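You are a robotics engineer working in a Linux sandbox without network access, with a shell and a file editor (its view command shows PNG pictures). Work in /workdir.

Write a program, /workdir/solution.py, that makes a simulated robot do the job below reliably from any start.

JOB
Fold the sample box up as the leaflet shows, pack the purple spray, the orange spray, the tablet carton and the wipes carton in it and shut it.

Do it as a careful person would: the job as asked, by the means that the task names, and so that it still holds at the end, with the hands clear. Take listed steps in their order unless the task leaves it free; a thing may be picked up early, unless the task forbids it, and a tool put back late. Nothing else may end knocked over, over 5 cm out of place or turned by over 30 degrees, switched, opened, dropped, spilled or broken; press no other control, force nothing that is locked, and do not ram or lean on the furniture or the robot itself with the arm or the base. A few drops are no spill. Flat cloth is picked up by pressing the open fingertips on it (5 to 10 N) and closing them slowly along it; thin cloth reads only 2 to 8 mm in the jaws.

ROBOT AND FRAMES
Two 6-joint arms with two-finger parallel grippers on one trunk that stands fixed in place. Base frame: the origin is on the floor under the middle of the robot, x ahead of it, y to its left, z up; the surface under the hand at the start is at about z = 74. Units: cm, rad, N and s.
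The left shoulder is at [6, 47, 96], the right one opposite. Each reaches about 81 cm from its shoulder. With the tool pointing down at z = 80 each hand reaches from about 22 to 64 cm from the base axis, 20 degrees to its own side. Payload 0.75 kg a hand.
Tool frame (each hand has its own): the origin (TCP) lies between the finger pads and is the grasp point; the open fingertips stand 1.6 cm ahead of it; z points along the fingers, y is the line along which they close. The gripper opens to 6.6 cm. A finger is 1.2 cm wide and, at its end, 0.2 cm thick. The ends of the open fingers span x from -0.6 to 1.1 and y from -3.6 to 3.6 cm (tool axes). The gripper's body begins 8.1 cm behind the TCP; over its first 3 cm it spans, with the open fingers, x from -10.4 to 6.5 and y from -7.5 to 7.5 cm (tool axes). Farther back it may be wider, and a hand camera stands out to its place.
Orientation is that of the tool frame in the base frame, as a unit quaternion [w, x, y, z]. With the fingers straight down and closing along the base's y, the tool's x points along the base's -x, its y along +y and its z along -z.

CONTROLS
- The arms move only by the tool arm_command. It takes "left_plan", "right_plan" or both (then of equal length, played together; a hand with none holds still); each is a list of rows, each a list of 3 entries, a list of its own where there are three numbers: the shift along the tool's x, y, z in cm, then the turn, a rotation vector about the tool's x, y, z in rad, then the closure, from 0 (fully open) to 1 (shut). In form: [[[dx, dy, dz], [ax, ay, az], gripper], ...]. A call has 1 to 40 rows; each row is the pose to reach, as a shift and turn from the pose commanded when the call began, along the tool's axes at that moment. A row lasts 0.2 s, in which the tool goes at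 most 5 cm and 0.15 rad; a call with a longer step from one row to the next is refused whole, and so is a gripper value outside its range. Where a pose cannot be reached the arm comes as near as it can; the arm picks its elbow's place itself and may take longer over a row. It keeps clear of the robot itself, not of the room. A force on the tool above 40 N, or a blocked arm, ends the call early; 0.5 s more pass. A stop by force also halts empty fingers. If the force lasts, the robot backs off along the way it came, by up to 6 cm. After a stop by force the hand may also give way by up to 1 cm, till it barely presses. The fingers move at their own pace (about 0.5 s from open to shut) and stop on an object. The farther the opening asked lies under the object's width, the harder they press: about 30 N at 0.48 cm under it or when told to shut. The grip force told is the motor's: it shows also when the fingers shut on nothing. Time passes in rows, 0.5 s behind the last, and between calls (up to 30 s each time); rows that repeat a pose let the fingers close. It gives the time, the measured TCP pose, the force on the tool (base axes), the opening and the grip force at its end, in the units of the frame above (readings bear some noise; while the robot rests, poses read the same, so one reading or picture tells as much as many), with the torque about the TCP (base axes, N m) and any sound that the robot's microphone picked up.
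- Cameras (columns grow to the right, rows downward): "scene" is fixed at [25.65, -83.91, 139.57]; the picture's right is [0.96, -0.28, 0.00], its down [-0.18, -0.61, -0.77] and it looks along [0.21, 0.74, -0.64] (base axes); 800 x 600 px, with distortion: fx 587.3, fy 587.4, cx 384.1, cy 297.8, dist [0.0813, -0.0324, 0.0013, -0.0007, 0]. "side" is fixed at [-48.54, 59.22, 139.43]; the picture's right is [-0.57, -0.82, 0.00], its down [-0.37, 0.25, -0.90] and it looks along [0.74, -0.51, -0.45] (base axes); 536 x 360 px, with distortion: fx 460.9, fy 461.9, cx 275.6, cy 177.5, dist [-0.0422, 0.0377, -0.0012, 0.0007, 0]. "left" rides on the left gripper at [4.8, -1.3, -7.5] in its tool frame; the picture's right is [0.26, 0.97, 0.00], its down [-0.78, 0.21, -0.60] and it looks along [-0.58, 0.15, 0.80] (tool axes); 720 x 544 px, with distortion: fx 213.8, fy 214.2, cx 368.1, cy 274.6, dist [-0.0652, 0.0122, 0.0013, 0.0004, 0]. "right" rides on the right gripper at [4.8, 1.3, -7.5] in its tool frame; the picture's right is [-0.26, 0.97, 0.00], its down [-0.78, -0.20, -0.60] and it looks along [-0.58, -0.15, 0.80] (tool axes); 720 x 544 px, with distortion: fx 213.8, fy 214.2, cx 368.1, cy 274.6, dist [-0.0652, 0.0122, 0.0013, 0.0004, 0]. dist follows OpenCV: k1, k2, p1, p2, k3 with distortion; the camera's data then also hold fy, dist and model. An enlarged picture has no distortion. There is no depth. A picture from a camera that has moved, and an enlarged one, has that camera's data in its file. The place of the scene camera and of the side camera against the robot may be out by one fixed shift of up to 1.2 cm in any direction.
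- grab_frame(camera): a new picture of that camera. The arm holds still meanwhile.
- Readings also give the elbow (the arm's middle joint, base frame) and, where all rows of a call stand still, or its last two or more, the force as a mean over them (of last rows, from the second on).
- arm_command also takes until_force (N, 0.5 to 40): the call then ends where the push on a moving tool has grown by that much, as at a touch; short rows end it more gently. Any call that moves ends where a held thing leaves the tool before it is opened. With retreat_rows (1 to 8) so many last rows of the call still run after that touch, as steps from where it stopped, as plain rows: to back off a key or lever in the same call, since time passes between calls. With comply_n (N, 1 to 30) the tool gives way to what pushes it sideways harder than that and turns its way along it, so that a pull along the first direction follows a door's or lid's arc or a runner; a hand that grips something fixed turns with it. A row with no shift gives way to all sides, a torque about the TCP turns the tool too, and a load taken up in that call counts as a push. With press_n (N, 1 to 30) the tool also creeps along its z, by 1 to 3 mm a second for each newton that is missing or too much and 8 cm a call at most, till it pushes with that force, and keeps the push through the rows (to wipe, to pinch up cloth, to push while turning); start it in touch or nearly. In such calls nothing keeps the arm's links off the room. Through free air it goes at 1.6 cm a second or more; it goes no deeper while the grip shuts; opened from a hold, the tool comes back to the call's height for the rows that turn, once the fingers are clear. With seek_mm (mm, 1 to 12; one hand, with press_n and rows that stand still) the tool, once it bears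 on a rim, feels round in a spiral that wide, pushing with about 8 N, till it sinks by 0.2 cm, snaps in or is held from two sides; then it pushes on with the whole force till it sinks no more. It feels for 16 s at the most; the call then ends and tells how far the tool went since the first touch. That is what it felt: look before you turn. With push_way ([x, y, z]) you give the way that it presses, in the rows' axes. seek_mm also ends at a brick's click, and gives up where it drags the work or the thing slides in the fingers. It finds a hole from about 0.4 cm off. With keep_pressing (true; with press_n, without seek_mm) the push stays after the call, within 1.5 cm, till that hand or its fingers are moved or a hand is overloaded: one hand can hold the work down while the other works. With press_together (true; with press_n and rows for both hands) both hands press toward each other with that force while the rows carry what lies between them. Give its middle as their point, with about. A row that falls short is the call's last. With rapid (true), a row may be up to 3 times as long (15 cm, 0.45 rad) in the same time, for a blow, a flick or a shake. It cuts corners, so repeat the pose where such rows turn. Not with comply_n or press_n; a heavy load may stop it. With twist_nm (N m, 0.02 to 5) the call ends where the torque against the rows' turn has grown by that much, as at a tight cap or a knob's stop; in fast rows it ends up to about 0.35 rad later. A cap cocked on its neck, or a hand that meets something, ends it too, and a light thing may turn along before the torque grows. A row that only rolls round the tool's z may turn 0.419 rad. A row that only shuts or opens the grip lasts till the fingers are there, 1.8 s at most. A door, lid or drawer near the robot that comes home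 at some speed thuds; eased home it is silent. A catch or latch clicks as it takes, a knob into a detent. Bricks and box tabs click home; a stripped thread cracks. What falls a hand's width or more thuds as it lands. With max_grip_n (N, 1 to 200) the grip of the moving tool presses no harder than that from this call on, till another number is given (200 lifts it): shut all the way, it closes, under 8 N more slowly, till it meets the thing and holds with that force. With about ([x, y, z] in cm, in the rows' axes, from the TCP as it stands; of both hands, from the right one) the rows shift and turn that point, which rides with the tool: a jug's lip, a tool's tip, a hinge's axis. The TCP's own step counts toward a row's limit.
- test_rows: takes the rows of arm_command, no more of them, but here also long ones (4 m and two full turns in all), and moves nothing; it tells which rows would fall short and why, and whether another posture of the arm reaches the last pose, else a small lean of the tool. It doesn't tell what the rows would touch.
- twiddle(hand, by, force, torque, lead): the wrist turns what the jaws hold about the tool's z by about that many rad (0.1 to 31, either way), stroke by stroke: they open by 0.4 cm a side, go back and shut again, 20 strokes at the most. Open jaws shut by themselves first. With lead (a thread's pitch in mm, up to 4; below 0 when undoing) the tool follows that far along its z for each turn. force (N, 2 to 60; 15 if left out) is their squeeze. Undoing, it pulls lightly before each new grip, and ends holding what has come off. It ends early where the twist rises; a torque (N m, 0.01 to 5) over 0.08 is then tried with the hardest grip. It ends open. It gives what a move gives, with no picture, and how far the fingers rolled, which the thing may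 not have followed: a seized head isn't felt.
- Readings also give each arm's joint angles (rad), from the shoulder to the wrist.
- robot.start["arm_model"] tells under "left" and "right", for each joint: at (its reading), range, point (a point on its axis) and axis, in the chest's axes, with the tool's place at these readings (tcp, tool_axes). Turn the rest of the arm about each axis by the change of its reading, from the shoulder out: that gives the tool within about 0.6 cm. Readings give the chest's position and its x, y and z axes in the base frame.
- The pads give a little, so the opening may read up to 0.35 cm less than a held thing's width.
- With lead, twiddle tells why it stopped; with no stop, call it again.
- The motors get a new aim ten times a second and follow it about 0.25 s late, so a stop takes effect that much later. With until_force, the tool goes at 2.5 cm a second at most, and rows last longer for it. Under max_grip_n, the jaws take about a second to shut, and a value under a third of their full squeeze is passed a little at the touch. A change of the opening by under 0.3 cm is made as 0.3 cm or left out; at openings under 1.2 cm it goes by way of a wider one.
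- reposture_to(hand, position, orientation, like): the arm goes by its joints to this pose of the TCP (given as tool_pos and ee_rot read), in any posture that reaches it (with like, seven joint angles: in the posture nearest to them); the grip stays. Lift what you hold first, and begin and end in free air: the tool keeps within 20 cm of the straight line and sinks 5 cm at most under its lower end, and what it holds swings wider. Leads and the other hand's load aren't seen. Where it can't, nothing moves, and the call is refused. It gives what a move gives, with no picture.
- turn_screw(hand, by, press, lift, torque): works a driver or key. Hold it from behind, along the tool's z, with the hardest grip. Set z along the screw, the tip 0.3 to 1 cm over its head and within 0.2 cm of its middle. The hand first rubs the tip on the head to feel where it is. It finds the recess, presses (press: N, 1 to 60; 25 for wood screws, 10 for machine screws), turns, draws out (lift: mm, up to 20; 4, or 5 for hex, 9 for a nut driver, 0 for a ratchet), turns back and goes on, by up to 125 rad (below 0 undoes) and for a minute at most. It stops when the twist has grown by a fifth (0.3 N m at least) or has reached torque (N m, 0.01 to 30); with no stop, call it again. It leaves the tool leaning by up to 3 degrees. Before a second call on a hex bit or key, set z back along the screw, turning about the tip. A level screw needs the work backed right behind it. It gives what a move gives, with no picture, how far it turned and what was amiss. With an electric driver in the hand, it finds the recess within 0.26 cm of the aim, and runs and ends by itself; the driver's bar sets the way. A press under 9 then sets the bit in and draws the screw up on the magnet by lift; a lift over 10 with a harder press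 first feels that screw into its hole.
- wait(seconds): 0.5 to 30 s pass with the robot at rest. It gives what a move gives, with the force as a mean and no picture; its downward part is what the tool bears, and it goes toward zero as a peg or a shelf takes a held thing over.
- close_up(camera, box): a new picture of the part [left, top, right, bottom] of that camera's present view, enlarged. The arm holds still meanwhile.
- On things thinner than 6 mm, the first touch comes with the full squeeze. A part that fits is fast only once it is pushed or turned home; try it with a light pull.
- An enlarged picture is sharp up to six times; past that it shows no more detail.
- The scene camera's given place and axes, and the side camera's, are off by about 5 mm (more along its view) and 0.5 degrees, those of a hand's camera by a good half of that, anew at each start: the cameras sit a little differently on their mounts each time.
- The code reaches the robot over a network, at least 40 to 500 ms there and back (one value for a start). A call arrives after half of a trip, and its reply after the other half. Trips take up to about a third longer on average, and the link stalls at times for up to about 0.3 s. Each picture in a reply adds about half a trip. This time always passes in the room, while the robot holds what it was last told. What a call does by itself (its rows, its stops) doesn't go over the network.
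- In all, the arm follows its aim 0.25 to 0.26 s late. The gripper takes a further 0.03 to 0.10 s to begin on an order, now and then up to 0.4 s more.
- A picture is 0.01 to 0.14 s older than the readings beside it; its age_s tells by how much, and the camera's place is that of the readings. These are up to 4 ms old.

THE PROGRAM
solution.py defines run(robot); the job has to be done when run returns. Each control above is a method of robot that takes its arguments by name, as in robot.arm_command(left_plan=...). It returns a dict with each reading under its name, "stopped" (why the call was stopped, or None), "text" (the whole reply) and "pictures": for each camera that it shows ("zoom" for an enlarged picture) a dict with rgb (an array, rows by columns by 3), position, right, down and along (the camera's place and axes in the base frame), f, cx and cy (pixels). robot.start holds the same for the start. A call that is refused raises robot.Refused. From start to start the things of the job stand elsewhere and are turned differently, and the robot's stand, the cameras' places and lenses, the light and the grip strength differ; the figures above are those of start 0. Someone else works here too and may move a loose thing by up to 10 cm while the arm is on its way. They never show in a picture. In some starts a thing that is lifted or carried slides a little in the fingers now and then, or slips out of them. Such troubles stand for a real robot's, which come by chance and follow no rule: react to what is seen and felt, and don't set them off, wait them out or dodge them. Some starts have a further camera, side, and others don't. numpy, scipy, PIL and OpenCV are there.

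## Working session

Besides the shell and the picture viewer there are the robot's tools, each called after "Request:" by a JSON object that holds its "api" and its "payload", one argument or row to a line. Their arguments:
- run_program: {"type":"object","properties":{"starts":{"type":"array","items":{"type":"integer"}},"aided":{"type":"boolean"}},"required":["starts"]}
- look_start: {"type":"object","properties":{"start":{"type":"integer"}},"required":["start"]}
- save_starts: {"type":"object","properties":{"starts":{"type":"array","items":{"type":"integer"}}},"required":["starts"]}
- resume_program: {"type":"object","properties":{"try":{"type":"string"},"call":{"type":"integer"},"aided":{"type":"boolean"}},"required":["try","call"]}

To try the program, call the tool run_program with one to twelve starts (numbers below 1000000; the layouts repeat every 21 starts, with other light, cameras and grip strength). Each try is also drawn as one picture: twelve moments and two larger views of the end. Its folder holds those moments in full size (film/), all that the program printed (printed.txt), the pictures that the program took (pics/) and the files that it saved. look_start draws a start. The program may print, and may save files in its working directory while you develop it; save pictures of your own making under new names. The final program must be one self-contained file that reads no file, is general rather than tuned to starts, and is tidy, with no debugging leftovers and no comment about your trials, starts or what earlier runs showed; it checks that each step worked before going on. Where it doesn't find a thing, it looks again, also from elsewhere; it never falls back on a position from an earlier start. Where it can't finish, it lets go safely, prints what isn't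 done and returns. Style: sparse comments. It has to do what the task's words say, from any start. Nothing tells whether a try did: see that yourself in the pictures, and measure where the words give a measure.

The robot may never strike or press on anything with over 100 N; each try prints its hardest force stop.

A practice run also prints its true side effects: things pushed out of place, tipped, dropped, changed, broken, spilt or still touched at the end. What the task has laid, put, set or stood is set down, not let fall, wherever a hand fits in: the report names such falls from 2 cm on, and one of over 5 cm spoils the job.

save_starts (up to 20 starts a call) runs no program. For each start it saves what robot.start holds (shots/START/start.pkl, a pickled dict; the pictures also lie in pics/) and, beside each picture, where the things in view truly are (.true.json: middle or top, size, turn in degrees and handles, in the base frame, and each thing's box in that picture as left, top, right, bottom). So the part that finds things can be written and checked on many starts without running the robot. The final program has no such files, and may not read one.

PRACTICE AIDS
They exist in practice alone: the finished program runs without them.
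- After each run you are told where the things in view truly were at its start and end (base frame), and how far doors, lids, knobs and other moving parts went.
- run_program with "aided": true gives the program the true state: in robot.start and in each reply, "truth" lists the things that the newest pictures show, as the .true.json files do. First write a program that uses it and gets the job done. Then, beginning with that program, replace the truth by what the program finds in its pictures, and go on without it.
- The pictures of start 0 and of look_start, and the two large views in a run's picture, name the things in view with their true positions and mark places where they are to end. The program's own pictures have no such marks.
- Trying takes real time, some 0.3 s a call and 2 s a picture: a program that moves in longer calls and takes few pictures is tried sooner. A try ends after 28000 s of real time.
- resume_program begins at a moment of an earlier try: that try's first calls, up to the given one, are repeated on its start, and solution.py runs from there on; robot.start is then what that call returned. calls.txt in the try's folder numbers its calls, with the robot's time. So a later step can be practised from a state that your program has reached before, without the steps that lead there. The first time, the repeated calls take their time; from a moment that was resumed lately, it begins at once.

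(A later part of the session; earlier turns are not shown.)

```bash
cd /workdir && cat src/h_eyes.py src/d_view.py
```

```text
# ---------------------------------------------------------------- looking

Sighting = namedtuple('Sighting', 'hand q R t weight')
ERRORS = np.repeat([0.05, 0.05, 0.6, 0.009, 0.3, 0.006], 3)
FLAT = np.full(len(CREASES), 0.01)
LINK = block((-4.5, 4.5), (-4.5, 4.5), (-4.5, 4.5))


def matched(views, box, names=PANELS):
    """The length (pixels) of those panels' edges that is in view, and the share of it that the pictures bear out."""
    panel, length, sharp = np.hstack([view.contour(box) for view in views])
    length = length * np.isin(panel, [list(PANELS).index(name) for name in names])
    return length.sum(), length @ (sharp > 0.35) / (length.sum() + 1)


def recognise(views, guess, changed):
    """The box as the pictures show it, and how unsure (cm or degrees) its x, y, yaw and folds remain."""
    loose = [3 + CREASES.index(name) for name in changed]
    spread = np.array([1.5, 1.5, 4] + [15 if name in changed else 2.5 if abs(guess.angles[name]) > 3 else 0.7 for name in CREASES])
    steps = np.diag([2.0, 2.0, 6.0] + [12.0] * len(CREASES))[[0, 1, 2] + loose]
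    step = climb(lambda step: sum(view.cover(guess.stepped(step)) for view in views) - 120 * np.abs(step / spread).sum(),
                 0 * spread, steps, 3)[0]
    found = []
    for box in [guess] + [guess.stepped(step)] * bool(step.any()):
        tried = [copy.copy(view) for view in views]
        box = adjust(tried, box, spread)[0]
        for name in changed:
            box = max((box.folded({name: angle}) for angle in [box.angles[name], *range(-45 * ('ear' in name), 125, 3)]),
                      key=lambda box: sum(view.agreement(box) for view in tried) - 0.5 * abs(box.angles[name] - guess.angles[name]))
        box, known = adjust(tried, box, spread, ((2.5, 1.8), (1.3, 1.0)))
        found.append((sum(view.agreement(box) for view in tried), box, known, tried))
    _, box, known, views = max(found, key=lambda entry: entry[0])
    doubt = np.sqrt(np.diag(np.linalg.inv(known + np.diag(priors(views, spread)))))[:len(spread)]
    if matched(views, box)[1] < 0.7:
        doubt[:3] = spread[:3]
    for name, index in zip(changed, loose):
        length, share = matched(views, box, [name])
        if length < 40 or share < 0.55:
            doubt[index] = spread[index]
    return box, doubt


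def register(view, blank):
    """Move a camera to where its picture of the flat blank puts it; returns what the picture tells, if it is a good one."""
    scale = np.repeat([1, 0.6 / np.linalg.norm(view.t - blank.origin)], 3)

    def score(change):
        moved = copy.copy(view)
        moved.move(*np.split(change * scale, 2))
        return moved.cover(blank) - 60 * change @ change

    view.move(*np.split(climb(score, np.zeros(6), np.eye(6), 2)[0] * scale, 2))
    view.slack = (1.0, scale[3])
    for _ in range(3):
        known = adjust([view], blank, np.r_[1e-3, 1e-3, 1e-3, FLAT])[1][-6:, -6:]
    length, share = matched([view], blank)
    note(f'   register {length:.0f} {share:.2f}') #DEBUG
    return known if length > 400 and share > 0.85 else None


class Eyes:
    """Calibrates the arms and cameras on the flat blank, then keeps track of the box and the goods."""

    def __init__(self, planner):
        self.plan, self.body, self.robot = planner, planner.body, planner.body.robot
        start = self.robot.start
        self.lens = start['pictures']
        self.white = {camera: white_of(picture) for camera, picture in self.lens.items()}
        self.fixed = {camera: (camera_axes(picture), np.array(picture['position'], float))
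                      for camera, picture in self.lens.items() if camera not in HANDS}
        self.errors, self.mount, self.sightings, self.rest = {hand: 0 * ERRORS for hand in HANDS}, {}, [], {}
        for hand in HANDS:
            R, picture = Rotation.from_quat(np.roll(start[hand + '_ee_rot'], -1)).as_matrix(), self.lens[hand]
            self.mount[hand] = R.T @ camera_axes(picture), np.subtract(picture['position'], start[hand + '_tool_pos']) @ R

    def camera(self, hand, q):
        """Where a hand's camera truly is at these joint readings."""
        (R, t), errors = self.mount[hand], self.errors[hand]
        place, axes = self.body.arm[hand].place(q)
        return axes @ turn(errors[15:]) @ R, place + axes @ (t + errors[12:15])

    def robot_parts(self, camera):
        parts = []
        for hand, arm in self.body.arm.items():
            pose, joints = self.body.pose(hand), arm.chain(arm.q)[3]
            parts += [part @ pose.R.T + pose.p for part in np.split(finger_corners(pose.w), 2) + HOUSING * (hand != camera)]
            parts += [np.vstack([joints[k] + LINK, joints[k + 1] + LINK]) for k in (1, 2) if hand != camera]
        return parts

    def view(self, camera, picture=None):
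        picture = picture or self.robot.grab_frame(camera=camera)['pictures'][camera]
        if camera not in HANDS:
            return View(picture, self.white[camera], *self.fixed[camera], self.robot_parts(camera))
        arm, tool = self.body.arm[camera], camera_axes(picture) @ self.mount[camera][0].T
        q = Arm(camera).solve(picture['position'] - tool @ self.mount[camera][1], tool)
        if np.abs(q - arm.q).max() < 0.1:
            arm.q = q
        return View(picture, self.white[camera], *self.camera(camera, arm.q), self.robot_parts(camera))

    def close_view(self, camera):
        """An enlarged view of the box."""
        lens, (R, t) = self.lens[camera], self.fixed.get(camera) or self.camera(camera, self.body.arm[camera].q)
        v = (self.plan.box.world(self.plan.box.points()) - t) @ R
        pixels = v[:, :2] / np.maximum(v[:, 2:], 1) * lens['f'] + [lens['cx'], lens['cy']]
        margin = 5 * lens['f'] / np.linalg.norm(v, axis=1).mean()
        low, high = np.clip([pixels.min(0) - margin, pixels.max(0) + margin], 0, lens['rgb'].shape[1::-1]).astype(int)
        if (high - low).min() < 40 or (high - low).max() > 450:
            return self.view(camera)
        return self.view(camera, self.robot.close_up(camera=camera, box=low.tolist() + high.tolist())['pictures']['zoom'])

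    @staticmethod
    def find_blank(views):
        def score(place):
            return sum(view.cover(Box(*place)) * (np.linalg.norm(view.t - [40, 0, TABLE]) / view.f[0]) ** 2 for view in views)

        seeds = sorted(itertools.product((34, 44, 54), (-24, -12, 0, 12), range(-180, 180, 30)), key=score)[-4:]
        place = max((climb(score, seed, np.diag([4, 4, 12])) for seed in seeds), key=lambda found: found[1])[0]
        for view in views:
            view.slack = (0.8, 0.01)
        box = adjust(views, Box(*place), np.r_[2, 2, 5, FLAT])[0]
        length, share = matched(views, box)
        return box if length > 350 and share > 0.7 else None

    def sight(self, hand):
        """Note where a picture of the flat blank puts the hand's camera, and now and then calibrate anew."""
        box, view = self.plan.box, self.view(hand)
        known = register(view, box)
        if known is not None:
            unsure = np.linalg.inv(known + np.diag(np.repeat([0.01, 10], 3))) + np.diag(np.repeat([0.02, 0.0006], 3) ** 2)
            self.sightings.append(Sighting(hand, self.body.arm[hand].q, box.R.T @ view.R, box.local(view.t),
                                           np.linalg.cholesky(np.linalg.inv(unsure)).T))
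            if self.sighted(hand) in (1, 3, 6):
                self.settle()
        return view

    def sighted(self, hand):
        return sum(sighting.hand == hand for sighting in self.sightings)

    def settle(self):
        """Fit the errors of both arms and cameras, and the blank's place, to all sightings."""
        def misfits(values):
            box, found = self.plan.home.stepped(values[:3] * self.anchor), [values]
            for hand, errors in zip(HANDS, values[3:].reshape(2, -1) * ERRORS):
                self.errors[hand] = errors
                self.body.arm[hand].calibrate(errors)
            for hand, q, R, t, weight in self.sightings:
                axes, place = self.camera(hand, q)
                found.append(weight @ np.r_[place - box.world(t), cv2.Rodrigues(axes @ (box.R @ R).T)[0][:, 0]])
            self.plan.box = box
            return np.concatenate(found)

        start = np.concatenate([np.zeros(3)] + [self.errors[hand] / ERRORS for hand in HANDS])
        self.misfit = misfits(least_squares(misfits, start, loss='soft_l1', f_scale=2.0, max_nfev=8).x)

    anchor = 1.5

    def lookouts(self, hand, count):
        """Poses over the blank that are as unlike each other as the arm's joints allow."""
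        box, arm = self.plan.box, self.body.arm[hand]
        poses = [lifted(Pose(box.world((x, y, 0)) - R[:, 2] * 14, R), TABLE + 11)
                 for x, y in itertools.product((-9, 9), (12, -3, -20)) for _, R in attitudes((0, 20, 38))]
        joints = arm.solve(np.array([pose.p for pose in poses]), np.array([pose.R for pose in poses]))
        fit = [k for k in np.flatnonzero(arm.at_ease(joints) & (np.abs(joints[:, 5]) < 2.4))
               if hand_corners(poses[k])[:, 0].min() > 15 and poses[k].p[0] > PLATFORM_X + 5 and self.plan.clears_room([poses[k]])]
        marks, chosen = joints * [3, 3, 3, 1.3, 2, 0.8], []
        while len(chosen) < min(count, len(fit)):
            chosen.append(max(fit, key=lambda k: np.linalg.norm(marks[k] - marks[chosen], axis=1).min(initial=99)))
        while chosen:
            nearest = min(chosen, key=lambda k: np.abs(joints[k] - arm.q).max())
            chosen.remove(nearest)
            yield poses[nearest]

    def visit(self, hand, pose):
        try:
            self.plan.travel(hand, pose)
        except Trouble as why:
            print(why)
            return False
        return True

    def survey(self):
        """Find the blank, calibrate the arms and the cameras on it and find the table's edge."""
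        plan, views = self.plan, []
        plan.box = self.find_blank([self.view(camera, self.lens[camera]) for camera in self.fixed])
        if not plan.box:
            for hand in HANDS:
                plan.park(hand)
            plan.box = self.find_blank([self.view(camera) for camera in self.lens])
        if not plan.box:
            raise Trouble('the flat box is not to be seen')
        plan.home = plan.box
        self.debug('home') #DEBUG
        for hand in HANDS:
            self.sight(hand)
            plan.park(hand)
            self.sight(hand)
        for hand in HANDS:
            views += [self.sight(hand) for pose in self.lookouts(hand, 11) if self.visit(hand, pose)]
            if self.sighted(hand) < 6:
                raise Trouble(f'the {hand} arm could not be calibrated')
            plan.park(hand)
        self.settle()
        plan.home = plan.box
        for camera in list(self.fixed):
            view = self.close_view(camera)
            if register(view, plan.box) is None:
                del self.fixed[camera]
            else:
                self.fixed[camera] = view.R, view.t
        xs = np.arange(16, 40, 0.5)
        ground = np.stack(np.meshgrid(xs, np.arange(-42, 26), [TABLE]), -1)[:, :, 0]
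        bare = sum(view.sample(view.lit * (view.rgb.mean(2) > 0.62) * (view.rgb[..., 0] - view.rgb[..., 2] < BROWN), view.pixels(ground))
                   for view in views)
        plan.table_edge = xs[np.argmax((bare > 1.5).mean(0) > 0.2)]

    def look(self, hand, changed=()):
        """Find the box anew, with more cameras and from elsewhere if need be; changed names creases that have been worked."""
        needed = np.array([0.15, 0.15, 0.8] + [2.0 if name in changed else 99 for name in CREASES])
        views = []
        for view in self.views(hand):
            views.append(view)
            if changed and len(views) < 2:
                continue
            box, doubt = recognise(views, self.plan.box, changed)
            if (doubt < needed * (1 + 2 * (len(views) > len(self.fixed) + 1))).all():
                break
        else:
            if (doubt > 3 * needed)[:3].any():
                raise Trouble('the box cannot be made out')
        self.plan.box = box

    def views(self, hand):
        view = self.view(hand)
        view.slack = (0.06, 0.002)
        yield view
        for camera in [*self.fixed, other(hand)]:
            yield self.close_view(camera)
        yield from self.views_from_above(hand, [self.plan.box.world((0, y, 0)) for y in (2, -10)])

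    def views_from_above(self, hand, targets):
        """A view of each target, each time with the hand turned another way."""
        plan, arm, taken = self.plan, self.body.arm[hand], []
        for target in targets:
            poses = [lifted(Pose(target - R[:, 2] * 20, R), TABLE + max(plan.box.top, 12) + 4) for _, R in attitudes((0, 25, 40))]
            joints = arm.solve(np.array([pose.p for pose in poses]), np.array([pose.R for pose in poses]))
            fit = [k for k in np.flatnonzero(arm.at_ease(joints)) if plan.clears_room([poses[k]])
                   and all(angle_between(poses[k], pose) > 1.0 for pose in taken)]
            if fit:
                taken.append(poses[min(fit, key=lambda k: np.abs(joints[k] - arm.q).max() + 2 * poses[k].R[2, 2])])
                plan.make_way(hand, taken[-1])
                if self.visit(hand, taken[-1]):
                    yield self.view(hand)

    def note_goods(self, views):
        """Bring the goods that are not yet packed up to date, as far as these views show them."""
        plan = self.plan
        for kind in KINDS:
            item = None if kind in plan.packed else spot(views, kind)
            if item:
                plan.goods[kind] = item
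                self.rest.setdefault(kind, item.ground() if item.round else NOTHING)
        plan.things = np.vstack([NOTHING, *self.rest.values(), *(item.ground() for item in plan.goods.values())])

    def watch_goods(self):
        self.note_goods([self.view(camera) for camera in [*list(self.fixed)[:1], HANDS[0]]])

    def locate(self, kind, hand):
        """Where that thing is now; it is looked for with every camera, and then from above."""
        views = itertools.chain((self.view(camera) for camera in (hand, *self.fixed, other(hand))),
                                self.views_from_above(HANDS[0], [self.plan.box.origin] + [
                                    np.array([x, y, TABLE]) for x, y in ((36, 20), (54, 22), (66, 20), (52, 2), (34, 4))]))
        item = next(filter(None, (spot([view], kind) for view in views)), None)
        if not item:
            raise Trouble(f'the {kind.name} is not to be seen')
        return item


# ---------------------------------------------------------------- fitting shapes to pictures

BROWN, DARK, COARSE = 0.12, 0.42, 4
OFFSETS = np.arange(-12, 12.1, 0.75)
Edges = namedtuple('Edges', 'panel point way beside face crease')


def box_edges():
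    """Points on both faces along the blank's cut edges and creases."""
    found = []
    for index, (name, panel) in enumerate(PANELS.items()):
        children = [child for child in PANELS.values() if child.parent == name]
        for a, b in zip(panel.outline, np.roll(panel.outline, -1, 0)):
            middle, count = (a + b) / 2, int(np.linalg.norm(b - a) / 0.55)
            if count < 3 or any(abs((middle - child.hinge) @ child.out) < 0.01 for child in children):
                continue
            crease = abs((middle - panel.hinge) @ panel.out) < 0.01
            found += [(index, point + UP * face * CARD / 2, unit(b - a), np.cross(unit(b - a), UP), face, crease)
                      for point in np.linspace(a, b, count + 1)[1:-1] for face in (-1, 1)]
    return Edges(*map(np.array, zip(*found)))


def carries(crease, name):
    return name is not None and (name == crease or carries(crease, PANELS[name].parent))


EDGES = box_edges()
PARENTS = np.array([list(PANELS).index(panel.parent or 'floor') for panel in PANELS.values()])
CARRIED = np.array([[carries(crease, name) for crease in CREASES] for name in PANELS])
OUTLINES = {name: np.vstack([np.linspace(a, b, int(np.linalg.norm(b - a) / 4) + 1, endpoint=False)
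                             for a, b in zip(panel.outline, np.roll(panel.outline, -1, 0))])
            for name, panel in PANELS.items()}
BORDERS = {name: ConvexHull(panel.outline[:, :2]).equations for name, panel in PANELS.items()}


def white_of(picture):
    rgb = picture['rgb'][::4, ::4].reshape(-1, 3).astype('f4')
    return np.median(rgb[rgb.sum(1) > np.percentile(rgb.sum(1), 85)], axis=0)


def camera_axes(picture):
    u, _, v = np.linalg.svd(np.column_stack([picture[axis] for axis in ('right', 'down', 'along')]))
    return u @ v


class View:
    """A picture without its distortion and colour cast, and the place that it was taken from."""

    def __init__(self, picture, white, R, t, robot_parts=()):
        self.R, self.t, self.slack, self.shades = R, t, (0.15, 0.003), None
        self.f, self.c = np.array([picture['f'], picture.get('fy', picture['f'])]), np.array([picture['cx'], picture['cy']])
        K = np.array([[self.f[0], 0, self.c[0]], [0, self.f[1], self.c[1]], [0, 0, 1]])
        rgb = cv2.undistort(np.ascontiguousarray(picture['rgb']), K, np.array(picture.get('dist', [0.0] * 5)))
        rgb = cv2.GaussianBlur(rgb.astype('f4'), (0, 0), 0.7) / white
        self.rgb = rgb / max(np.percentile(rgb[::8, ::8].mean(2), 93), 0.5)
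        light, brown = self.rgb.mean(2), self.rgb[..., 0] - self.rgb[..., 2]
        robot, grey = np.zeros(light.shape, 'u1'), np.ptp(self.rgb, axis=2) < BROWN
        for part in robot_parts:
            if ((part - t) @ R[:, 2]).max() > 3:
                cv2.fillConvexPoly(robot, cv2.convexHull(self.pixels(part).astype('i4')), 1)
        robot = cv2.morphologyEx(cv2.dilate(robot, np.ones((13, 13))) & (light < 0.62) & grey, cv2.MORPH_OPEN, np.ones((4, 4)))
        self.free = cv2.erode(1 - robot.astype('f4'), np.ones((9, 9)), borderValue=0)
        self.lit = self.free * ((light > DARK) | (brown > BROWN))
        self.near_card = self.free * cv2.dilate((brown > BROWN).astype('f4'), np.ones((7, 7)))
        self.features = np.dstack([np.log(light + 0.1), 1.5 * brown])
        self.card = self.shrunk(np.clip((brown - BROWN) / 0.06, -1, 1) * self.lit)

    @staticmethod
    def shrunk(image):
        return cv2.resize(image.astype('f4'), None, fx=1 / COARSE, fy=1 / COARSE, interpolation=cv2.INTER_AREA)

    def pixels(self, points):
        v = (points - self.t) @ self.R
        return np.clip(v[..., :2] / np.maximum(v[..., 2:], 0.5) * self.f + self.c, -9000, 9000)

    @staticmethod
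    def sample(image, pixels):
        return cv2.remap(image, np.atleast_3d(pixels).astype('f4'), None, cv2.INTER_LINEAR)

    def silhouette(self, polygons):
        mask = np.zeros(self.card.shape, 'u1')
        corners = (((self.pixels(np.vstack(polygons)) + 0.5) / COARSE - 0.5) * 16).astype('i4')
        for polygon in np.split(corners, np.cumsum([len(polygon) for polygon in polygons])[:-1]):
            cv2.fillPoly(mask, [polygon], 1, shift=4)
        return mask > 0

    def cover(self, box):
        """How many more pixels of card than of other things lie within the box's silhouette."""
        return self.card[self.silhouette([box.world(box.at(name, OUTLINES[name])) for name in PANELS])].sum() * COARSE ** 2

    def visible(self, box):
        """(indices, points, directions) of the edge points that face the camera and are not hidden."""
        turns, shifts = map(np.array, zip(*(box.frames[name] for name in PANELS)))
        angles, eye = np.array([0] + [box.angles[name] for name in CREASES])[EDGES.panel], box.local(self.t)
        mitre = EDGES.crease * np.tan(np.radians(np.minimum(angles, 110)) / 2) * np.where(EDGES.face > 0, -CARD / 2, CARD / 4)
        R = turns[EDGES.panel]
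        points = np.einsum('nij,nj->ni', R, EDGES.point + EDGES.beside * mitre[:, None]) + shifts[EDGES.panel]
        rays = eye - points
        rays, far = rays / np.linalg.norm(rays, axis=1)[:, None], np.linalg.norm(rays, axis=1)
        first = (R[:, :, 2] * rays).sum(1) * EDGES.face
        second = np.where(EDGES.crease, (turns[PARENTS[EDGES.panel], :, 2] * rays).sum(1) * EDGES.face,
                          np.einsum('nij,nj,ni->n', R, EDGES.beside, rays))
        facing = np.where(EDGES.crease & (EDGES.face > 0), np.minimum(first, second), np.maximum(first, second))
        seen = (facing > 0.05) & ~(EDGES.crease & (angles < 20)) & ((box.world(points) - self.t) @ self.R[:, 2] > 4)
        seen &= self.sample(self.free, self.pixels(box.world(points))[None])[0] > 0.5
        which = np.flatnonzero(seen)
        for index, name in enumerate(PANELS):
            start, way = (points[which] - shifts[index]) @ turns[index], rays[which] @ turns[index]
            length = (CARD / 2 - start[:, 2]) / (way[:, 2] + 1e-9)
            outside = ((start + way * length[:, None])[:, :2] @ BORDERS[name][:, :2].T + BORDERS[name][:, 2]).max(1)
            which = which[(outside > 0.1) | (length < 0.1) | (length > far[which]) | (EDGES.panel[which] == index)]
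        return which, box.world(points[which]), np.einsum('nij,nj->ni', R[which], EDGES.way[which]) @ box.R.T

    def profiles(self, points, ways, offsets=OFFSETS):
        """How sharply the picture changes across each edge, and how many pixels the edge moves when its point does."""
        line = np.cross(points - self.t, ways) @ self.R
        line /= np.linalg.norm(line[:, :2], axis=1)[:, None] + 1e-9
        across, pixels = line[:, None, :2], self.pixels(points)[:, None] + offsets[:, None] * line[:, None, :2]
        along = across[..., ::-1] * [1.2, -1.2]
        change = sum(self.sample(self.features, pixels + along * k + across * d) * d for k in (-1, 1) for d in (-0.9, 0.9))
        change = (change ** 2).sum(2)
        return (change / (change + 0.12 ** 2) * self.sample(self.near_card, pixels),
                line @ self.R.T * (self.f[0] / ((points - self.t) @ self.R[:, 2]))[:, None])

    def contour(self, box):
        """(panel, length in pixels, how sharp it is in the picture) for each piece of edge that is lit and in view."""
        which, points, ways = self.visible(box)
        if not len(which):
            return np.zeros((3, 0), int)
        lit = self.sample(cv2.blur(self.lit, (7, 7)), self.pixels(points)[None])[0] > 0.1
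        length = np.linalg.norm(self.pixels(points + ways * 0.55) - self.pixels(points), axis=1)
        return EDGES.panel[which], np.minimum(length, 8) * lit, self.profiles(points, ways, np.array([-1.0, 0, 1]))[0].mean(1)

    def agreement(self, box):
        _, length, sharp = self.contour(box)
        return length @ (sharp - 0.35) + self.cover(box) / 8

    def move(self, shift, spin):
        self.t, self.R = self.t + shift, turn(spin) @ self.R


def climb(score, start, steps, halvings=4):
    """The values near start with the highest score."""
    values, best = np.array(start, float), score(start)
    for size in 0.5 ** np.arange(halvings + 1):
        better = True
        while better:
            better = False
            for step in np.vstack([steps, np.negative(steps)]) * size:
                while (value := score(values + step)) > best:
                    values, best, better = values + step, value, True
    return values, best


def priors(views, spread):
    return 1 / np.concatenate([spread] + [np.repeat(view.slack, 3) for view in views]) ** 2


def adjust(views, box, spread, widths=((5, 3.5), (2.5, 1.8), (1.3, 1.0))):
    """Bring the box's edges onto those in the pictures, each camera giving way by its slack (cm, rad).

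    spread tells how unsure x, y, yaw and the folds are. Returns the box and what the pictures tell (an inverse covariance).
    """
    prior = priors(views, spread)
    total, size = np.zeros(len(prior)), len(spread)
    for stage in widths:
        axes, hinges = np.transpose([(box.R @ box.frames[name][0] @ np.cross(PANELS[name].out, UP),
                                      box.world(box.at(name, PANELS[name].hinge))) for name in CREASES], (1, 0, 2))
        J, sharp, weight = np.zeros((0, len(prior))), np.zeros((0, len(OFFSETS))), np.zeros(0)
        for k, view in enumerate(views):
            which, points, ways = view.visible(box)
            if not len(which):
                continue
            profiles, pull = view.profiles(points, ways)
            rows = np.zeros((len(which), len(prior)))
            rows[:, :2], rows[:, 2] = pull[:, :2], np.radians(np.cross(points - box.origin, pull)[:, 2])
            rows[:, 3:size] = np.radians((np.cross(points[:, None] - hinges, pull[:, None]) * axes).sum(2)) * CARRIED[EDGES.panel[which]]
            rows[:, size + 6 * k:size + 6 * k + 6] = -np.hstack([pull, np.cross(points - view.t, pull)])
            J, sharp = np.vstack([J, rows]), np.vstack([sharp, profiles ** 2])
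            weight = np.append(weight, 0.15 / (0.5 ** 2 + 0.06 ** 2 * (pull ** 2).sum(1)))
        step = np.zeros(len(prior))
        for width in np.repeat(stage, 5):
            near = sharp * np.exp(-0.5 * ((OFFSETS - (J @ step)[:, None]) / width) ** 2)
            mass = near.sum(1) + 1e-9
            trust = weight * mass / (mass + 0.8)
            known = J.T @ (J * trust[:, None])
            step = np.linalg.solve(known + np.diag(prior), J.T @ (trust * (near @ OFFSETS) / mass) - prior * total)
        total += step
        box = box.stepped(step[:size])
        for view, change in zip(views, step[size:].reshape(-1, 6)):
            view.move(change[:3], change[3:])
    return box, known
```

```bash
cd /workdir && cat src/e_goods.py src/k_pack.py; cat lg.py; ls runs | tail -12; ls runs/088_start9
```

```text
# ---------------------------------------------------------------- the goods

Kind = namedtuple('Kind', 'name colour size grasp squeeze')
KINDS = [Kind('purple spray', 'purple', (11.6, 3.1, 3.1), -2.0, 14), Kind('orange spray', 'orange', (11.6, 3.1, 3.1), -2.0, 14),
         Kind('tablet carton', 'green', (6.0, 4.0, 2.2), 0.0, 8), Kind('wipes carton', 'blue', (6.0, 4.5, 2.0), 0.0, 8)]
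# log(red / green) and log(blue / green)
PALETTE = {'white': (0, 0), 'card': (0.18, -0.22), 'wall': (-0.17, 0.08), 'teal': (-0.6, 0.04), 'yellow': (0.04, -0.4),
           'orange': (0.4, -0.48), 'purple': (0.1, 0.28), 'green': (-0.36, -0.2), 'blue': (-0.34, 0.34)}
SHADE = {name: index + 1 for index, name in enumerate(PALETTE)}
BLURRED = [('blue', 'wall'), ('green', 'wall'), ('green', 'teal'), ('orange', 'yellow'), ('yellow', 'orange'), ('white', 'wall')]
WORTH = np.pad([[(1.5 if drawn == seen else 0 if (drawn, seen) in BLURRED else -0.6) * (0.4 if drawn == 'white' else 1)
                 for seen in PALETTE] for drawn in PALETTE], (1, 0))


def rod(start, end, radius, count=2):
    return np.array([(x, radius * cosd(a), 1.55 + radius * sind(a)) for x in np.linspace(start, end, count) for a in range(0, 360, 30)])


@functools.cache
def parts_of(kind):
    """(corners, shade) of the convex parts that show; x runs along the thing from its middle, z up from its underside."""
    length, width, height = kind.size
    if width == height:
        cuts, shades = (-5.7, -3.8, -3.55, -1.5, -0.6, 0.35), ('yellow', kind.colour, 'white', kind.colour, 'yellow')
        return [(rod(a, b, 1.3 if shade == 'yellow' else 1.5), SHADE[shade]) for a, b, shade in zip(cuts, cuts[1:], shades)] + [
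            (rod(1.2, 5.4, 0.8), SHADE['purple'] * (kind.colour == 'purple'))]
    return [(block((-length / 2, length / 2), (-width / 2, width / 2), (0, height)), SHADE[kind.colour]),
            (block((-2.5, 2.5), (-0.35 * width, 0.35 * width), (height,)), SHADE['white'])]


@functools.cache
def cloud_of(kind):
    length, width, height = kind.size
    if width == height:
        return np.vstack([rod(-5.8, 0.6, 1.55, 10), rod(1.2, 5.8, 1.05, 7)])
    return block(np.linspace(-length, length, 11) / 2, np.linspace(-width, width, 8) / 2, (0, height / 2, height))


class Item(namedtuple('Item', 'kind x y yaw')):
    """One of the goods where it lies: on the table, the rest or the box's floor, which are all within 3 mm of BASE."""
    BASE = TABLE + CARD

    @property
    def round(self):
        return self.kind.size[1] == self.kind.size[2]

    @property
    def origin(self):
        return np.array([self.x, self.y, self.BASE])

    def world(self, points):
        return np.asarray(points) @ about(UP, self.yaw).T + self.origin

    def points(self):
        return self.world(cloud_of(self.kind))

    def ground(self):
        """The item and, under a spray, its part of the rest."""
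        return np.vstack([self.points(), self.world(block(range(-6, 7), (-3.3, -2, 2, 3.3)[:4 * self.round], (0.3,)).reshape(-1, 3))])

    def meets(self, item, margin):
        outlines = [((a.x, a.y), np.add(a.kind.size[:2], margin).tolist(), a.yaw) for a in (self, item)]
        return cv2.rotatedRectangleIntersection(*outlines)[0] > 0

    def grasp(self, grip, wider, roll=0):
        """The pose that takes it with that grip, rolled about its middle."""
        middle = UP * self.kind.size[2] / 2
        pose = standing(np.array([grip.along, 0, 0.85]), about(EY, grip.lean) @ DOWN, min(grip.width + wider, OPEN))
        R = about(UP, self.yaw + grip.spin) @ about(EX, roll)
        return Pose(self.world(middle + EX * self.kind.grasp) + R @ (pose.p - middle), R @ pose.R, pose.w)


def shades_of(view):
    """For each pixel the nearest colour of the palette; 0 where it is dark or hidden."""
    if view.shades is None:
        red, green, blue = np.moveaxis(np.log(view.rgb + 0.1), 2, 0)
        nearest = np.argmin([(red - green - a) ** 2 + (blue - green - b) ** 2 for a, b in PALETTE.values()], axis=0) + 1
        view.shades = (nearest * (view.free > 0.5) * (view.rgb.max(2) > np.where(nearest > SHADE['teal'], 0.22, DARK))).astype('u1')
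    return view.shades


def likeness(view, item):
    """The areas (cm2) of the item that the picture bears out less those that it belies, and both together."""
    shades, depth = shades_of(view), (item.origin - view.t) @ view.R[:, 2]
    parts = sorted(((item.world(corners), shade) for corners, shade in parts_of(item.kind)),
                   key=lambda part: -np.linalg.norm(part[0].mean(0) - view.t))
    outlines = [view.pixels(corners) for corners, _ in parts]
    (left, top), (right, bottom) = np.clip([np.vstack(outlines).min(0), np.vstack(outlines).max(0) + 2], 0, shades.shape[::-1]).astype(int)
    if depth < 6 or left == right or top == bottom:
        return np.zeros(2)
    drawn = np.zeros((bottom - top, right - left), 'u1')
    for outline, (_, shade) in zip(outlines, parts):
        cv2.fillConvexPoly(drawn, cv2.convexHull(((outline - [left, top]) * 16).astype('i4')), shade, shift=4)
    worth = WORTH[drawn, shades[top:bottom, left:right]]
    return np.array([worth.sum(), np.abs(worth).sum()]) * (depth / view.f[0]) ** 2 * depth / np.linalg.norm(item.origin - view.t)


def spot(views, kind):
    """The thing of that kind where the pictures show it, or None."""
    def score(place):
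        return sum(max(likeness(view, Item(kind, *place))[0], -2) for view in views)

    seeds = []
    for view in views:
        _, _, stats, middles = cv2.connectedComponentsWithStats((shades_of(view) == SHADE[kind.colour]).astype('u1'))
        for index in 1 + np.argsort(-stats[1:, cv2.CC_STAT_AREA])[:6]:
            ray = view.R @ [*(middles[index] - view.c) / view.f, 1]
            x, y, _ = view.t + ray * (TABLE + 2 - view.t[2]) / min(ray[2], -0.01)
            if stats[index, cv2.CC_STAT_AREA] > 8 and 12 < x < 90 and abs(y) < 50:
                seeds.append((x, y))
    if not seeds:
        return None
    behind = 1.0 if kind.grasp else 0.0
    found = [climb(score, max(((x + behind * cosd(yaw), y + behind * sind(yaw), yaw) for x, y in seeds), key=score),
                   np.diag([1.0, 1.0, 12]), 2) for yaw in range(0, 360, 30)]
    item = Item(kind, *climb(score, max(found, key=lambda entry: entry[1])[0], np.diag([0.2, 0.2, 3]), 2)[0])
    return item if any(good > 6 and good > 0.5 * both for good, both in (likeness(view, item) for view in views)) else None


# ---------------------------------------------------------------- packing

Grip = namedtuple('Grip', 'spin lean along width')
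WALLS = ['floor'] + SIDES + FORE_EARS + REAR_EARS + FRONT_CHAIN
WIDER = 0.55


class Packer(Worker):
    def __init__(self, eyes):
        super().__init__(eyes)
        self.held = None

    def within(self, item, across, back, front):
        X, Y, _ = self.plan.box.local(item.points()).T
        return np.abs(X).max() < across and Y.min() > -back and Y.max() < front

    def stowed(self, item):
        """Whether it lies in the box, clear of where the lid's wings and flap go."""
        return self.within(item, 8.8, 8.4, 6.6)

    def others(self, kind):
        return [item for item in {**self.plan.goods, **self.plan.packed}.values() if item.kind != kind]

    def neighbours(self, kind):
        """Points of the other goods, in the box's frame."""
        return self.plan.box.local(np.vstack([NOTHING] + [item.points() for item in self.others(kind)]))

    def slots(self, kind):
        """(cost, item) for free places in the box: sprays across its back, cartons before them."""
        box, others = self.plan.box, self.others(kind)
        if Item(kind, 0, 0, 0).round:
            places = [(2 * (y + 5.7) + 0.1 * abs(x), x, y, yaw)
                      for x, y, yaw in itertools.product((0, -1.6, 1.6), np.arange(-5.7, 3.5, 0.25), (0, 180))]
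        else:
            places = [(0.6 * abs(y - 3.4) + 0.4 * abs(abs(x) - 3.7), x, y, yaw)
                      for x, y, yaw in itertools.product((-4.8, -3.7, 0, 3.7, 4.8), np.arange(4.4, -5.5, -0.25), range(0, 360, 90))]
        slots = [(cost, Item(kind, *box.world((x, y, 0))[:2], box.yaw + yaw)) for cost, x, y, yaw in sorted(places)]
        return [(cost, item) for cost, item in slots
                if self.within(item, 8.2, 7.3, 6.95) and not any(item.meets(one, 0.2) for one in others)]

    def stopovers(self, kind):
        """(cost, item) for free places on the table, from where a thing can be taken with a better grip."""
        box, rest = self.plan.box, np.vstack(list(self.eyes.rest.values()))
        taken = cKDTree(np.vstack([self.neighbours(kind), box.points(), box.local(rest)])[:, :2])
        return [(20 + 0.1 * abs(x - 42), Item(kind, x, y, yaw))
                for x, y in itertools.product(range(38, 57, 3), np.arange(-6, rest[:, 1].max(initial=15) - 3, 3))
                if taken.query(box.local((x, y, 0))[:2])[0] > 6.5 for yaw in range(0, 360, 30)]

    def priced(self, cost, poses, around, least=0.05, **more):
        """An option for poses that are given in the room, if the fingers stay clear of the points around."""
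        poses = [self.plan.box.local_pose(pose) for pose in poses]
        gap = hand_gap(poses[-1], around[np.linalg.norm(around - poses[-1].p, axis=1) < 18])
        return [Option(cost + 4 * max(0.55 - gap, 0), poses, [{}] * len(poses), WALLS, **more)] * bool(gap > least)

    def surroundings(self, kind):
        walls = self.plan.box.points(WALLS[1:])
        return np.vstack([self.neighbours(kind), walls])

    def best(self, hand, options, far=WORK_X):
        """(cost, option) for the cheapest of the options that the hand can do."""
        plan = self.plan
        for cost, option, poses in plan.ranked(hand, options, [plan.box], 0):
            if plan.clears_box(option) and all(plan.in_room(hand_corners(pose), far) for pose in plan.box.poses(poses)):
                return cost[0], option
        return np.inf, None

    def placing(self, hand, grip, slots, around):
        """(cost, option) for the best way to set down what is held with that grip."""
        options, tried = [], {}
        for cost, item in slots:
            for roll in (0, 10, -10, 20, -20) if item.round else (0,):
                if tried.setdefault((item.yaw, roll), 0) < 9 and cosd(roll) * cosd(grip.lean) > cosd(48):
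                    found = self.priced(cost + (roll / 20) ** 2, [item.grasp(grip, WIDER, roll)], around, args=item)
                    options += found
                    tried[item.yaw, roll] += len(found)
        return self.best(hand, options)

    @staticmethod
    def approach(item, grip, roll):
        """The pose from which the thing is looked at and the one, with open fingers, in which it is taken."""
        pose = item.grasp(grip, 2.2, roll)
        return [lifted(shifted(pose, -pose.R[:, 2] * 8), TABLE + 6), pose]

    def picking(self, item):
        """The hand, and the option for it, with which a thing is best taken and then set down."""
        around, slots, found = self.surroundings(item.kind), self.slots(item.kind), []
        far = max(WORK_X, item.points()[:, 0].max() + 1.5)
        spins, shifts, rolls = ((0, 180), (0,), (0,)) if item.round else (range(0, 360, 90), (0, -1.2, 1.2), (0, 10, -10))
        for hand, spin, lean, along in itertools.product(HANDS, spins, LEANS + (46, -46), shifts):
            grip, options = Grip(spin, lean, along, item.kind.size[spin % 180 == 0]), []
            for roll in rolls:
                cost = (lean / 35) ** 2 + abs(along) / 2 + abs(roll) / 4 + 5 * (grip.width > 5)
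                options += self.priced(cost, self.approach(item, grip, roll), around, args=(grip, roll))
            cost, option = self.best(hand, options, far)
            found += [(cost, hand, option)] * bool(option)
        best = (np.inf, None, None)
        for cost, hand, option in sorted(found, key=lambda entry: entry[0]):
            if cost < best[0]:
                cost += min(self.placing(hand, option.args[0], slots, around)[0], 20)
                best = min(best, (cost, hand, option), key=lambda entry: entry[0])
        if not best[2]:
            raise Trouble(f'no hand can take the {item.kind.name}')
        return best[1:]

    @staticmethod
    def near(item, seen, distance):
        """seen, turned like item, if it is as good as the same."""
        if seen:
            turned = wrap(seen.yaw - item.yaw, 360 if item.round else 180)
            if np.hypot(seen.x - item.x, seen.y - item.y) < distance and abs(turned) < 14:
                return seen._replace(yaw=item.yaw + turned)

    def pick(self, kind):
        plan, go, local = self.plan, self.plan.go, self.plan.box.local_pose
        self.eyes.watch_goods()
        seen = self.eyes.locate(kind, HANDS[0])
        for _ in range(4):
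            item = plan.goods[kind] = seen
            hand, option = self.picking(item)
            self.chosen = (hand, option.poses[0].R)
            plan.park(other(hand))
            plan.come_over(hand, option.poses[0])
            go(hand, option.poses[:1], 3.0)
            seen = spot([self.eyes.view(hand)], kind)
            note(f'pick {hand} {kind.name} {option.args}', item=seen or item) #DEBUG
            if item := self.near(item, seen, 1.5):
                break
            seen = seen or self.eyes.locate(kind, hand)
        else:
            raise Trouble(f'the {kind.name} does not stay where it is')
        grip, roll = option.args
        above, pose = map(local, self.approach(item, grip, roll))
        self.body.arm[hand].trail = []
        go(hand, [above, shifted(pose, -pose.R[:, 2] * 2.5), pose], 1.5)
        seen = spot([self.eyes.view(hand)], kind)
        note(f'  between {bool(seen)}', item=seen or item) #DEBUG
        if not self.near(item, seen, 1.2):
            raise Stopped(f'the {kind.name} is not between the fingers')
        self.feel(hand, [shifted(pose, UP * (CARD - hand_corners(pose)[:, 2].min()))])
        go(hand, [pose] * 2 + [pose._replace(w=0.0)] * 6, max_grip_n=kind.squeeze)
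        note(f'  gripped {self.body.opening(hand)} {self.body.squeeze(hand)}N', item=item) #DEBUG
        if not self.has(hand, kind, grip):
            go(hand, [pose] * 3)
            raise Stopped(f'the {kind.name} is not in the grip')
        taken = plan.box.poses([pose])[0]
        self.held, self.body.load[hand] = (hand, kind, grip), (item.points() - taken.p) @ taken.R
        del plan.goods[kind]
        self.body.arm[hand].trail = []
        go(hand, [shifted(pose, UP * 1.5)], 0.7)
        go(hand, [lifted(above, plan.clear_height())], 2.0)
        self.body.arm[hand].trail = []

    def has(self, hand, kind, grip):
        return -0.8 < self.body.opening(hand) - grip.width < 0.45

    def forget_load(self):
        self.held, self.body.load = None, {}

    def put(self, in_box=True):
        plan, (hand, kind, grip) = self.plan, self.held
        around = self.surroundings(kind)
        option = self.placing(hand, grip, self.slots(kind) * in_box, around)[1] or self.placing(hand, grip, self.stopovers(kind), around)[1]
        if not option:
            raise Trouble(f'there is no place for the {kind.name}')
        pose, self.chosen = option.poses[0], (hand, option.poses[0].R)
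        plan.come_over(hand, pose)
        self.see(hand)
        plan.come_over(hand, pose)
        note(f'put {plan.box.local(option.args.origin)} {wrap(option.args.yaw - plan.box.yaw):.0f} cost {option.cost:.1f} op {self.body.opening(hand)}', item=option.args) #DEBUG
        self.come_down(hand, pose)
        if self.within(option.args, 8.2, 7.3, 6.95):
            pose = shifted(pose, -EY * max(plan.box.local(option.args.points())[:, 1].max() - 5.8, 0))
        plan.go(hand, [shifted(pose, UP * 0.5), pose, pose._replace(push=-UP * 4)], step=0.4)
        note(f'  down {self.body.pose(hand).p[2] - self.body.arm[hand].want.p[2]:.2f} op {self.body.opening(hand)}', item=option.args) #DEBUG
        if self.body.pose(hand).p[2] - self.body.arm[hand].want.p[2] > 1.5:
            raise Stopped(f'the {kind.name} has come down on something')
        self.forget_load()
        pose = pose._replace(w=min(self.body.opening(hand) + WIDER + 0.15, OPEN))
        self.body.arm[hand].want = self.body.arm[hand].want._replace(w=pose.w)
        plan.go(hand, [pose._replace(push=-UP * 2)] * 4 + [pose, shifted(pose, UP * 3)], step=0.8)
        plan.go(hand, [lifted(pose, 9.0)._replace(w=OPEN)], 3.0, max_grip_n=200)
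        self.body.arm[hand].trail = []

    def check(self, kind, hand):
        """Look where a thing lies; tells whether it is packed."""
        item = self.eyes.locate(kind, hand)
        self.plan.packed.pop(kind, None)
        self.plan.goods.pop(kind, None)
        (self.plan.packed if self.stowed(item) else self.plan.goods)[kind] = item
        note(f'  check {kind.name} {self.stowed(item)} {self.plan.box.local(item.origin)} {wrap(item.yaw - self.plan.box.yaw):.0f}', item=item) #DEBUG
        return kind in self.plan.packed

    def pack_one(self, kind):
        self.plan.failed = []
        for _ in range(12):
            if self.held and not self.has(*self.held):
                print(f'the {kind.name} has slipped out of the fingers')
                self.forget_load()
            elif self.held:
                self.attempt(self.put)
            elif self.check(kind, self.chosen[0]):
                return
            else:
                self.attempt(self.pick, kind)
        raise Trouble(f'the {kind.name} is not packed')

    def pack(self):
        for kind in KINDS * 2:
            self.pack_one(kind)


"""lg.py DIR [from_call [to_call]] : compact log, one line per action"""
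import sys,re
d=sys.argv[1]; a=int(sys.argv[2]) if len(sys.argv)>2 else 0; b=int(sys.argv[3]) if len(sys.argv)>3 else 99999
out=''
for l in open(f'/workdir/runs/{d}/log.txt'):
    m=re.match(r' *(\d+) +(\d+) (.*)',l)
    if not m: out+='\n'+l.rstrip(); continue
    n,t,s=int(m[1]),m[2],m[3]
    if not a<=n<=b or 'register' in s or re.match(r' +(left|right) \[',s): continue
    top=not s.startswith('  ') and not s.startswith('!!')
    s=re.sub(r' +',' ',s).strip()
    s=re.sub(r'\[ ?(-?[\d.]+) +(-?[\d.]+) +(-?[\d.]+) ?\]',lambda m:'' if 'look' in s and 'BAD' not in s else m[0],s)
    for x,y in (('stopped in row','stop'),(' hand): the force on the tool passed its limit at',')F'),(' hand): the held thing left the tool',')LEFT'),(' rows',''),('right','R'),('left','L'),('fore ear','fe'),('rear ear','re'),('side','s'),('stroke','S'),('front','f'),('inner','i'),('miss R ','m'),('miss L ','mL'),('look ','lk'),(' | ',' '),('plan ','p'),('peak ','k'),('wing','w'),(', ',','),('=','')):
        s=s.replace(x,y)
    s=re.sub(r' +',' ',s)
    out+=(f'\n{n} ' if top else ' ; ')+s
print(out.strip())
087_start16
087_start19
087_start3
087_start9
088_start0
088_start13
088_start14
088_start16
088_start19
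088_start3
088_start5
088_start9
calls.txt
dump.pkl
film
film.png
log.txt
pics
printed.txt
solution.py
```

```bash
cd /workdir && for n in 9 13 5; do echo "== $n"; python3 lg.py 088_start$n | grep -E "sweep" | cut -c1-330 | head -14; done; ls runs/088_start9/film runs/088_start9/pics | head -40; head -c 600 runs/088_start9/calls.txt
```

```text
== 9
609 sweep L fe+ p171 ; m-0.00 ; bent (29.9,-8.8,0) s+86 fe+163 ; lk2 {'fe-': -9} (29.9,-8.9,0) s+82 fe+84 ; lk1 {'fe-': -9} (29.9,-8.9,0)
644 sweep L fe+ p183 ; m0.01 ; bent (29.9,-8.8,0) s+82 fe+172 ; lk2 {'fe-': -8} (29.9,-8.9,0) s+82 fe+93 ; lk1 {'fe-': -8} (29.9,-8.9,0) ; lk2 {'fe-': -8} (35.6,-8.9,0) s+89
701 sweep L fe- p171 ; m-0.10 ; !! stop 19 (L)F 40 N,of 28 ; lk3 (37.7,-10.8,-1) s-91 fe-6
738 sweep L fe- p171 ; m-0.07 ; bent (37.7,-12.6,9) s-94 fe-94 ; lk2 (37.5,-12.5,9) s-94 fe-94
776 sweep R re+ p171 ; mL-0.20 ; bent (37.5,-12.5,9) s+86 re+166 ; lk2 (37.5,-12.5,9) s+78 re+87
811 sweep R re- p171 ; mL-0.24 ; !! stop 15 (R)F 40 N,of 25 ; lk3 (38.8,-11.7,13) s-94 re-8
846 sweep R re- p171 ; mL-0.17 ; !! stop 11 (R)F 40 N,of 17 ; lk4 {'re-': 7} (39.8,-11.2,16) s-94 re-60
881 sweep R re- p171 ; mL-0.18 ; bent (39.9,-11.3,16) s-90 re-17 ; lk2 {'fe-': 41} (39.8,-11.2,16) s-90 re-17
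916 sweep R re- p183 ; mL-0.19 ; bent (40.0,-11.0,17) s-78 re-172 ; lk2 (40.0,-11.0,17) s-78 re-90
== 13
510 sweep L fe+ p171 ; m0.02 ; bent (31.7,-9.1,0) s+82 fe+158 ; lk2 (31.6,-9.2,0) s+82 fe+83
547 sweep L fe+ p183 ; m0.02 ; bent (31.7,-9.1,0) s+82 fe+172 ; lk2 (31.8,-9.2,-1) s+82 fe+93 ; lk2 (35.5,-8.8,-1) s+89
604 sweep L fe- p171 ; m-0.11 ; !! stop 20 (L)F 40 N,of 29 ; lk3 (37.4,-10.7,-1) s-92 fe-5
641 sweep L fe- p171 ; m-0.11 ; bent (37.4,-12.7,9) s-94 fe-94 ; lk2 (37.1,-12.4,9) s-94 fe-94
679 sweep R re+ p171 ; mL-0.10 ; bent (37.2,-12.5,9) s+90 re+165 ; lk2 (37.1,-12.3,9) s+82 re+86
714 sweep R re- p171 ; mL-0.11 ; !! stop 20 (R)F 40 N,of 29 ; lk3 (37.9,-12.0,11) s-94 re-57
749 sweep R re- p171 ; mL-0.11 ; bent (38.1,-11.9,11) s-84 re-164 ; lk2 {'fe-': 40} (38.1,-11.9,11) s-83 re-86
== 5
600 sweep L fe+ p171 ; m-0.20 ; bent (34.8,-2.9,-1) s+84 fe+160 ; lk2 (34.6,-3.0,-1) s+82 fe+83
635 sweep L fe+ p183 ; m-0.19 ; bent (34.7,-3.0,-1) s+82 fe+172 ; lk2 (34.6,-3.1,-1) s+82 fe+92
677 sweep L fe- p171 ; m-0.24 ; !! stop 18 (L)F 40 N,of 29 ; lk3 (36.5,-4.6,-2) s-90 fe-5
714 sweep L fe- p171 ; m-0.23 ; !! stop 10 (L)F 40 N,of 19 ; lk2 (38.3,-6.5,-7) s-90 fe-6
749 sweep L fe- p171 ; m-0.29 ; !! stop 11 (L)F 40 N,of 17 ; lk2 (40.4,-8.5,-8) s-90 fe-6
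786 sweep L fe- p171 ; m-0.17 ; bent (40.6,-8.5,-8) s-82 fe-159 ; lk2 (40.6,-8.5,-8) s-79 fe-83
823 sweep L fe- p183 ; m-0.20 ; bent (40.6,-8.5,-8) s-73 fe-170 ; lk2 (40.6,-8.6,-8) s-73 fe-92
863 sweep R re+ p171 ; mL-0.30 ; bent (40.7,-8.7,-8) s+85 re+164 ; lk2 (40.6,-8.6,-8) s+78 re+86
900 sweep R re- p171 ; mL-0.21 ; bent (40.6,-8.6,-8) s-71 re-172 ; lk2 (40.5,-8.4,-8) s-72 re-90
runs/088_start9/film:
00_0s.png
01_69s.png
02_155s.png
03_223s.png
04_358s.png
05_490s.png
06_604s.png
07_791s.png
08_962s.png
09_1077s.png
10_1223s.png
11_1380s.png

runs/088_start9/pics:
000_left.json
000_left.png
000_right.json
000_right.png
000_scene.json
000_scene.png
000_side.json
000_side.png
001_left.json
001_left.png
005_left.json
005_left.png
006_right.json
006_right.png
012_right.json
012_right.png
017_left.json
017_left.png
021_left.json
021_left.png
026_left.json
026_left.png
031_left.json
031_left.png
036_left.json
1 0.5 s grab_frame
2 1.6 s reposture_to
3 1.7 s test_rows
4 4.9 s arm_command
5 5.0 s grab_frame
6 5.3 s grab_frame
7 6.4 s reposture_to
8 6.5 s test_rows
9 10.5 s arm_command
10 10.6 s grab_frame
11 11.6 s reposture_to
12 11.8 s test_rows
13 15.8 s arm_command
14 15.9 s grab_frame
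15 17.0 s reposture_to
16 17.1 s test_rows
17 19.7 s arm_command
18 19.8 s grab_frame
19 20.8 s reposture_to
20 20.9 s test_rows
21 23.7 s arm_command
22 23.8 s grab_frame
23 24.9 s reposture_to
24 25.0 s test_rows
25 28.4 s arm_command
26 28.5 s grab_frame
27 29.7 s reposture_to
28 29.8 s test_rows
29 36.0 s arm_co
```

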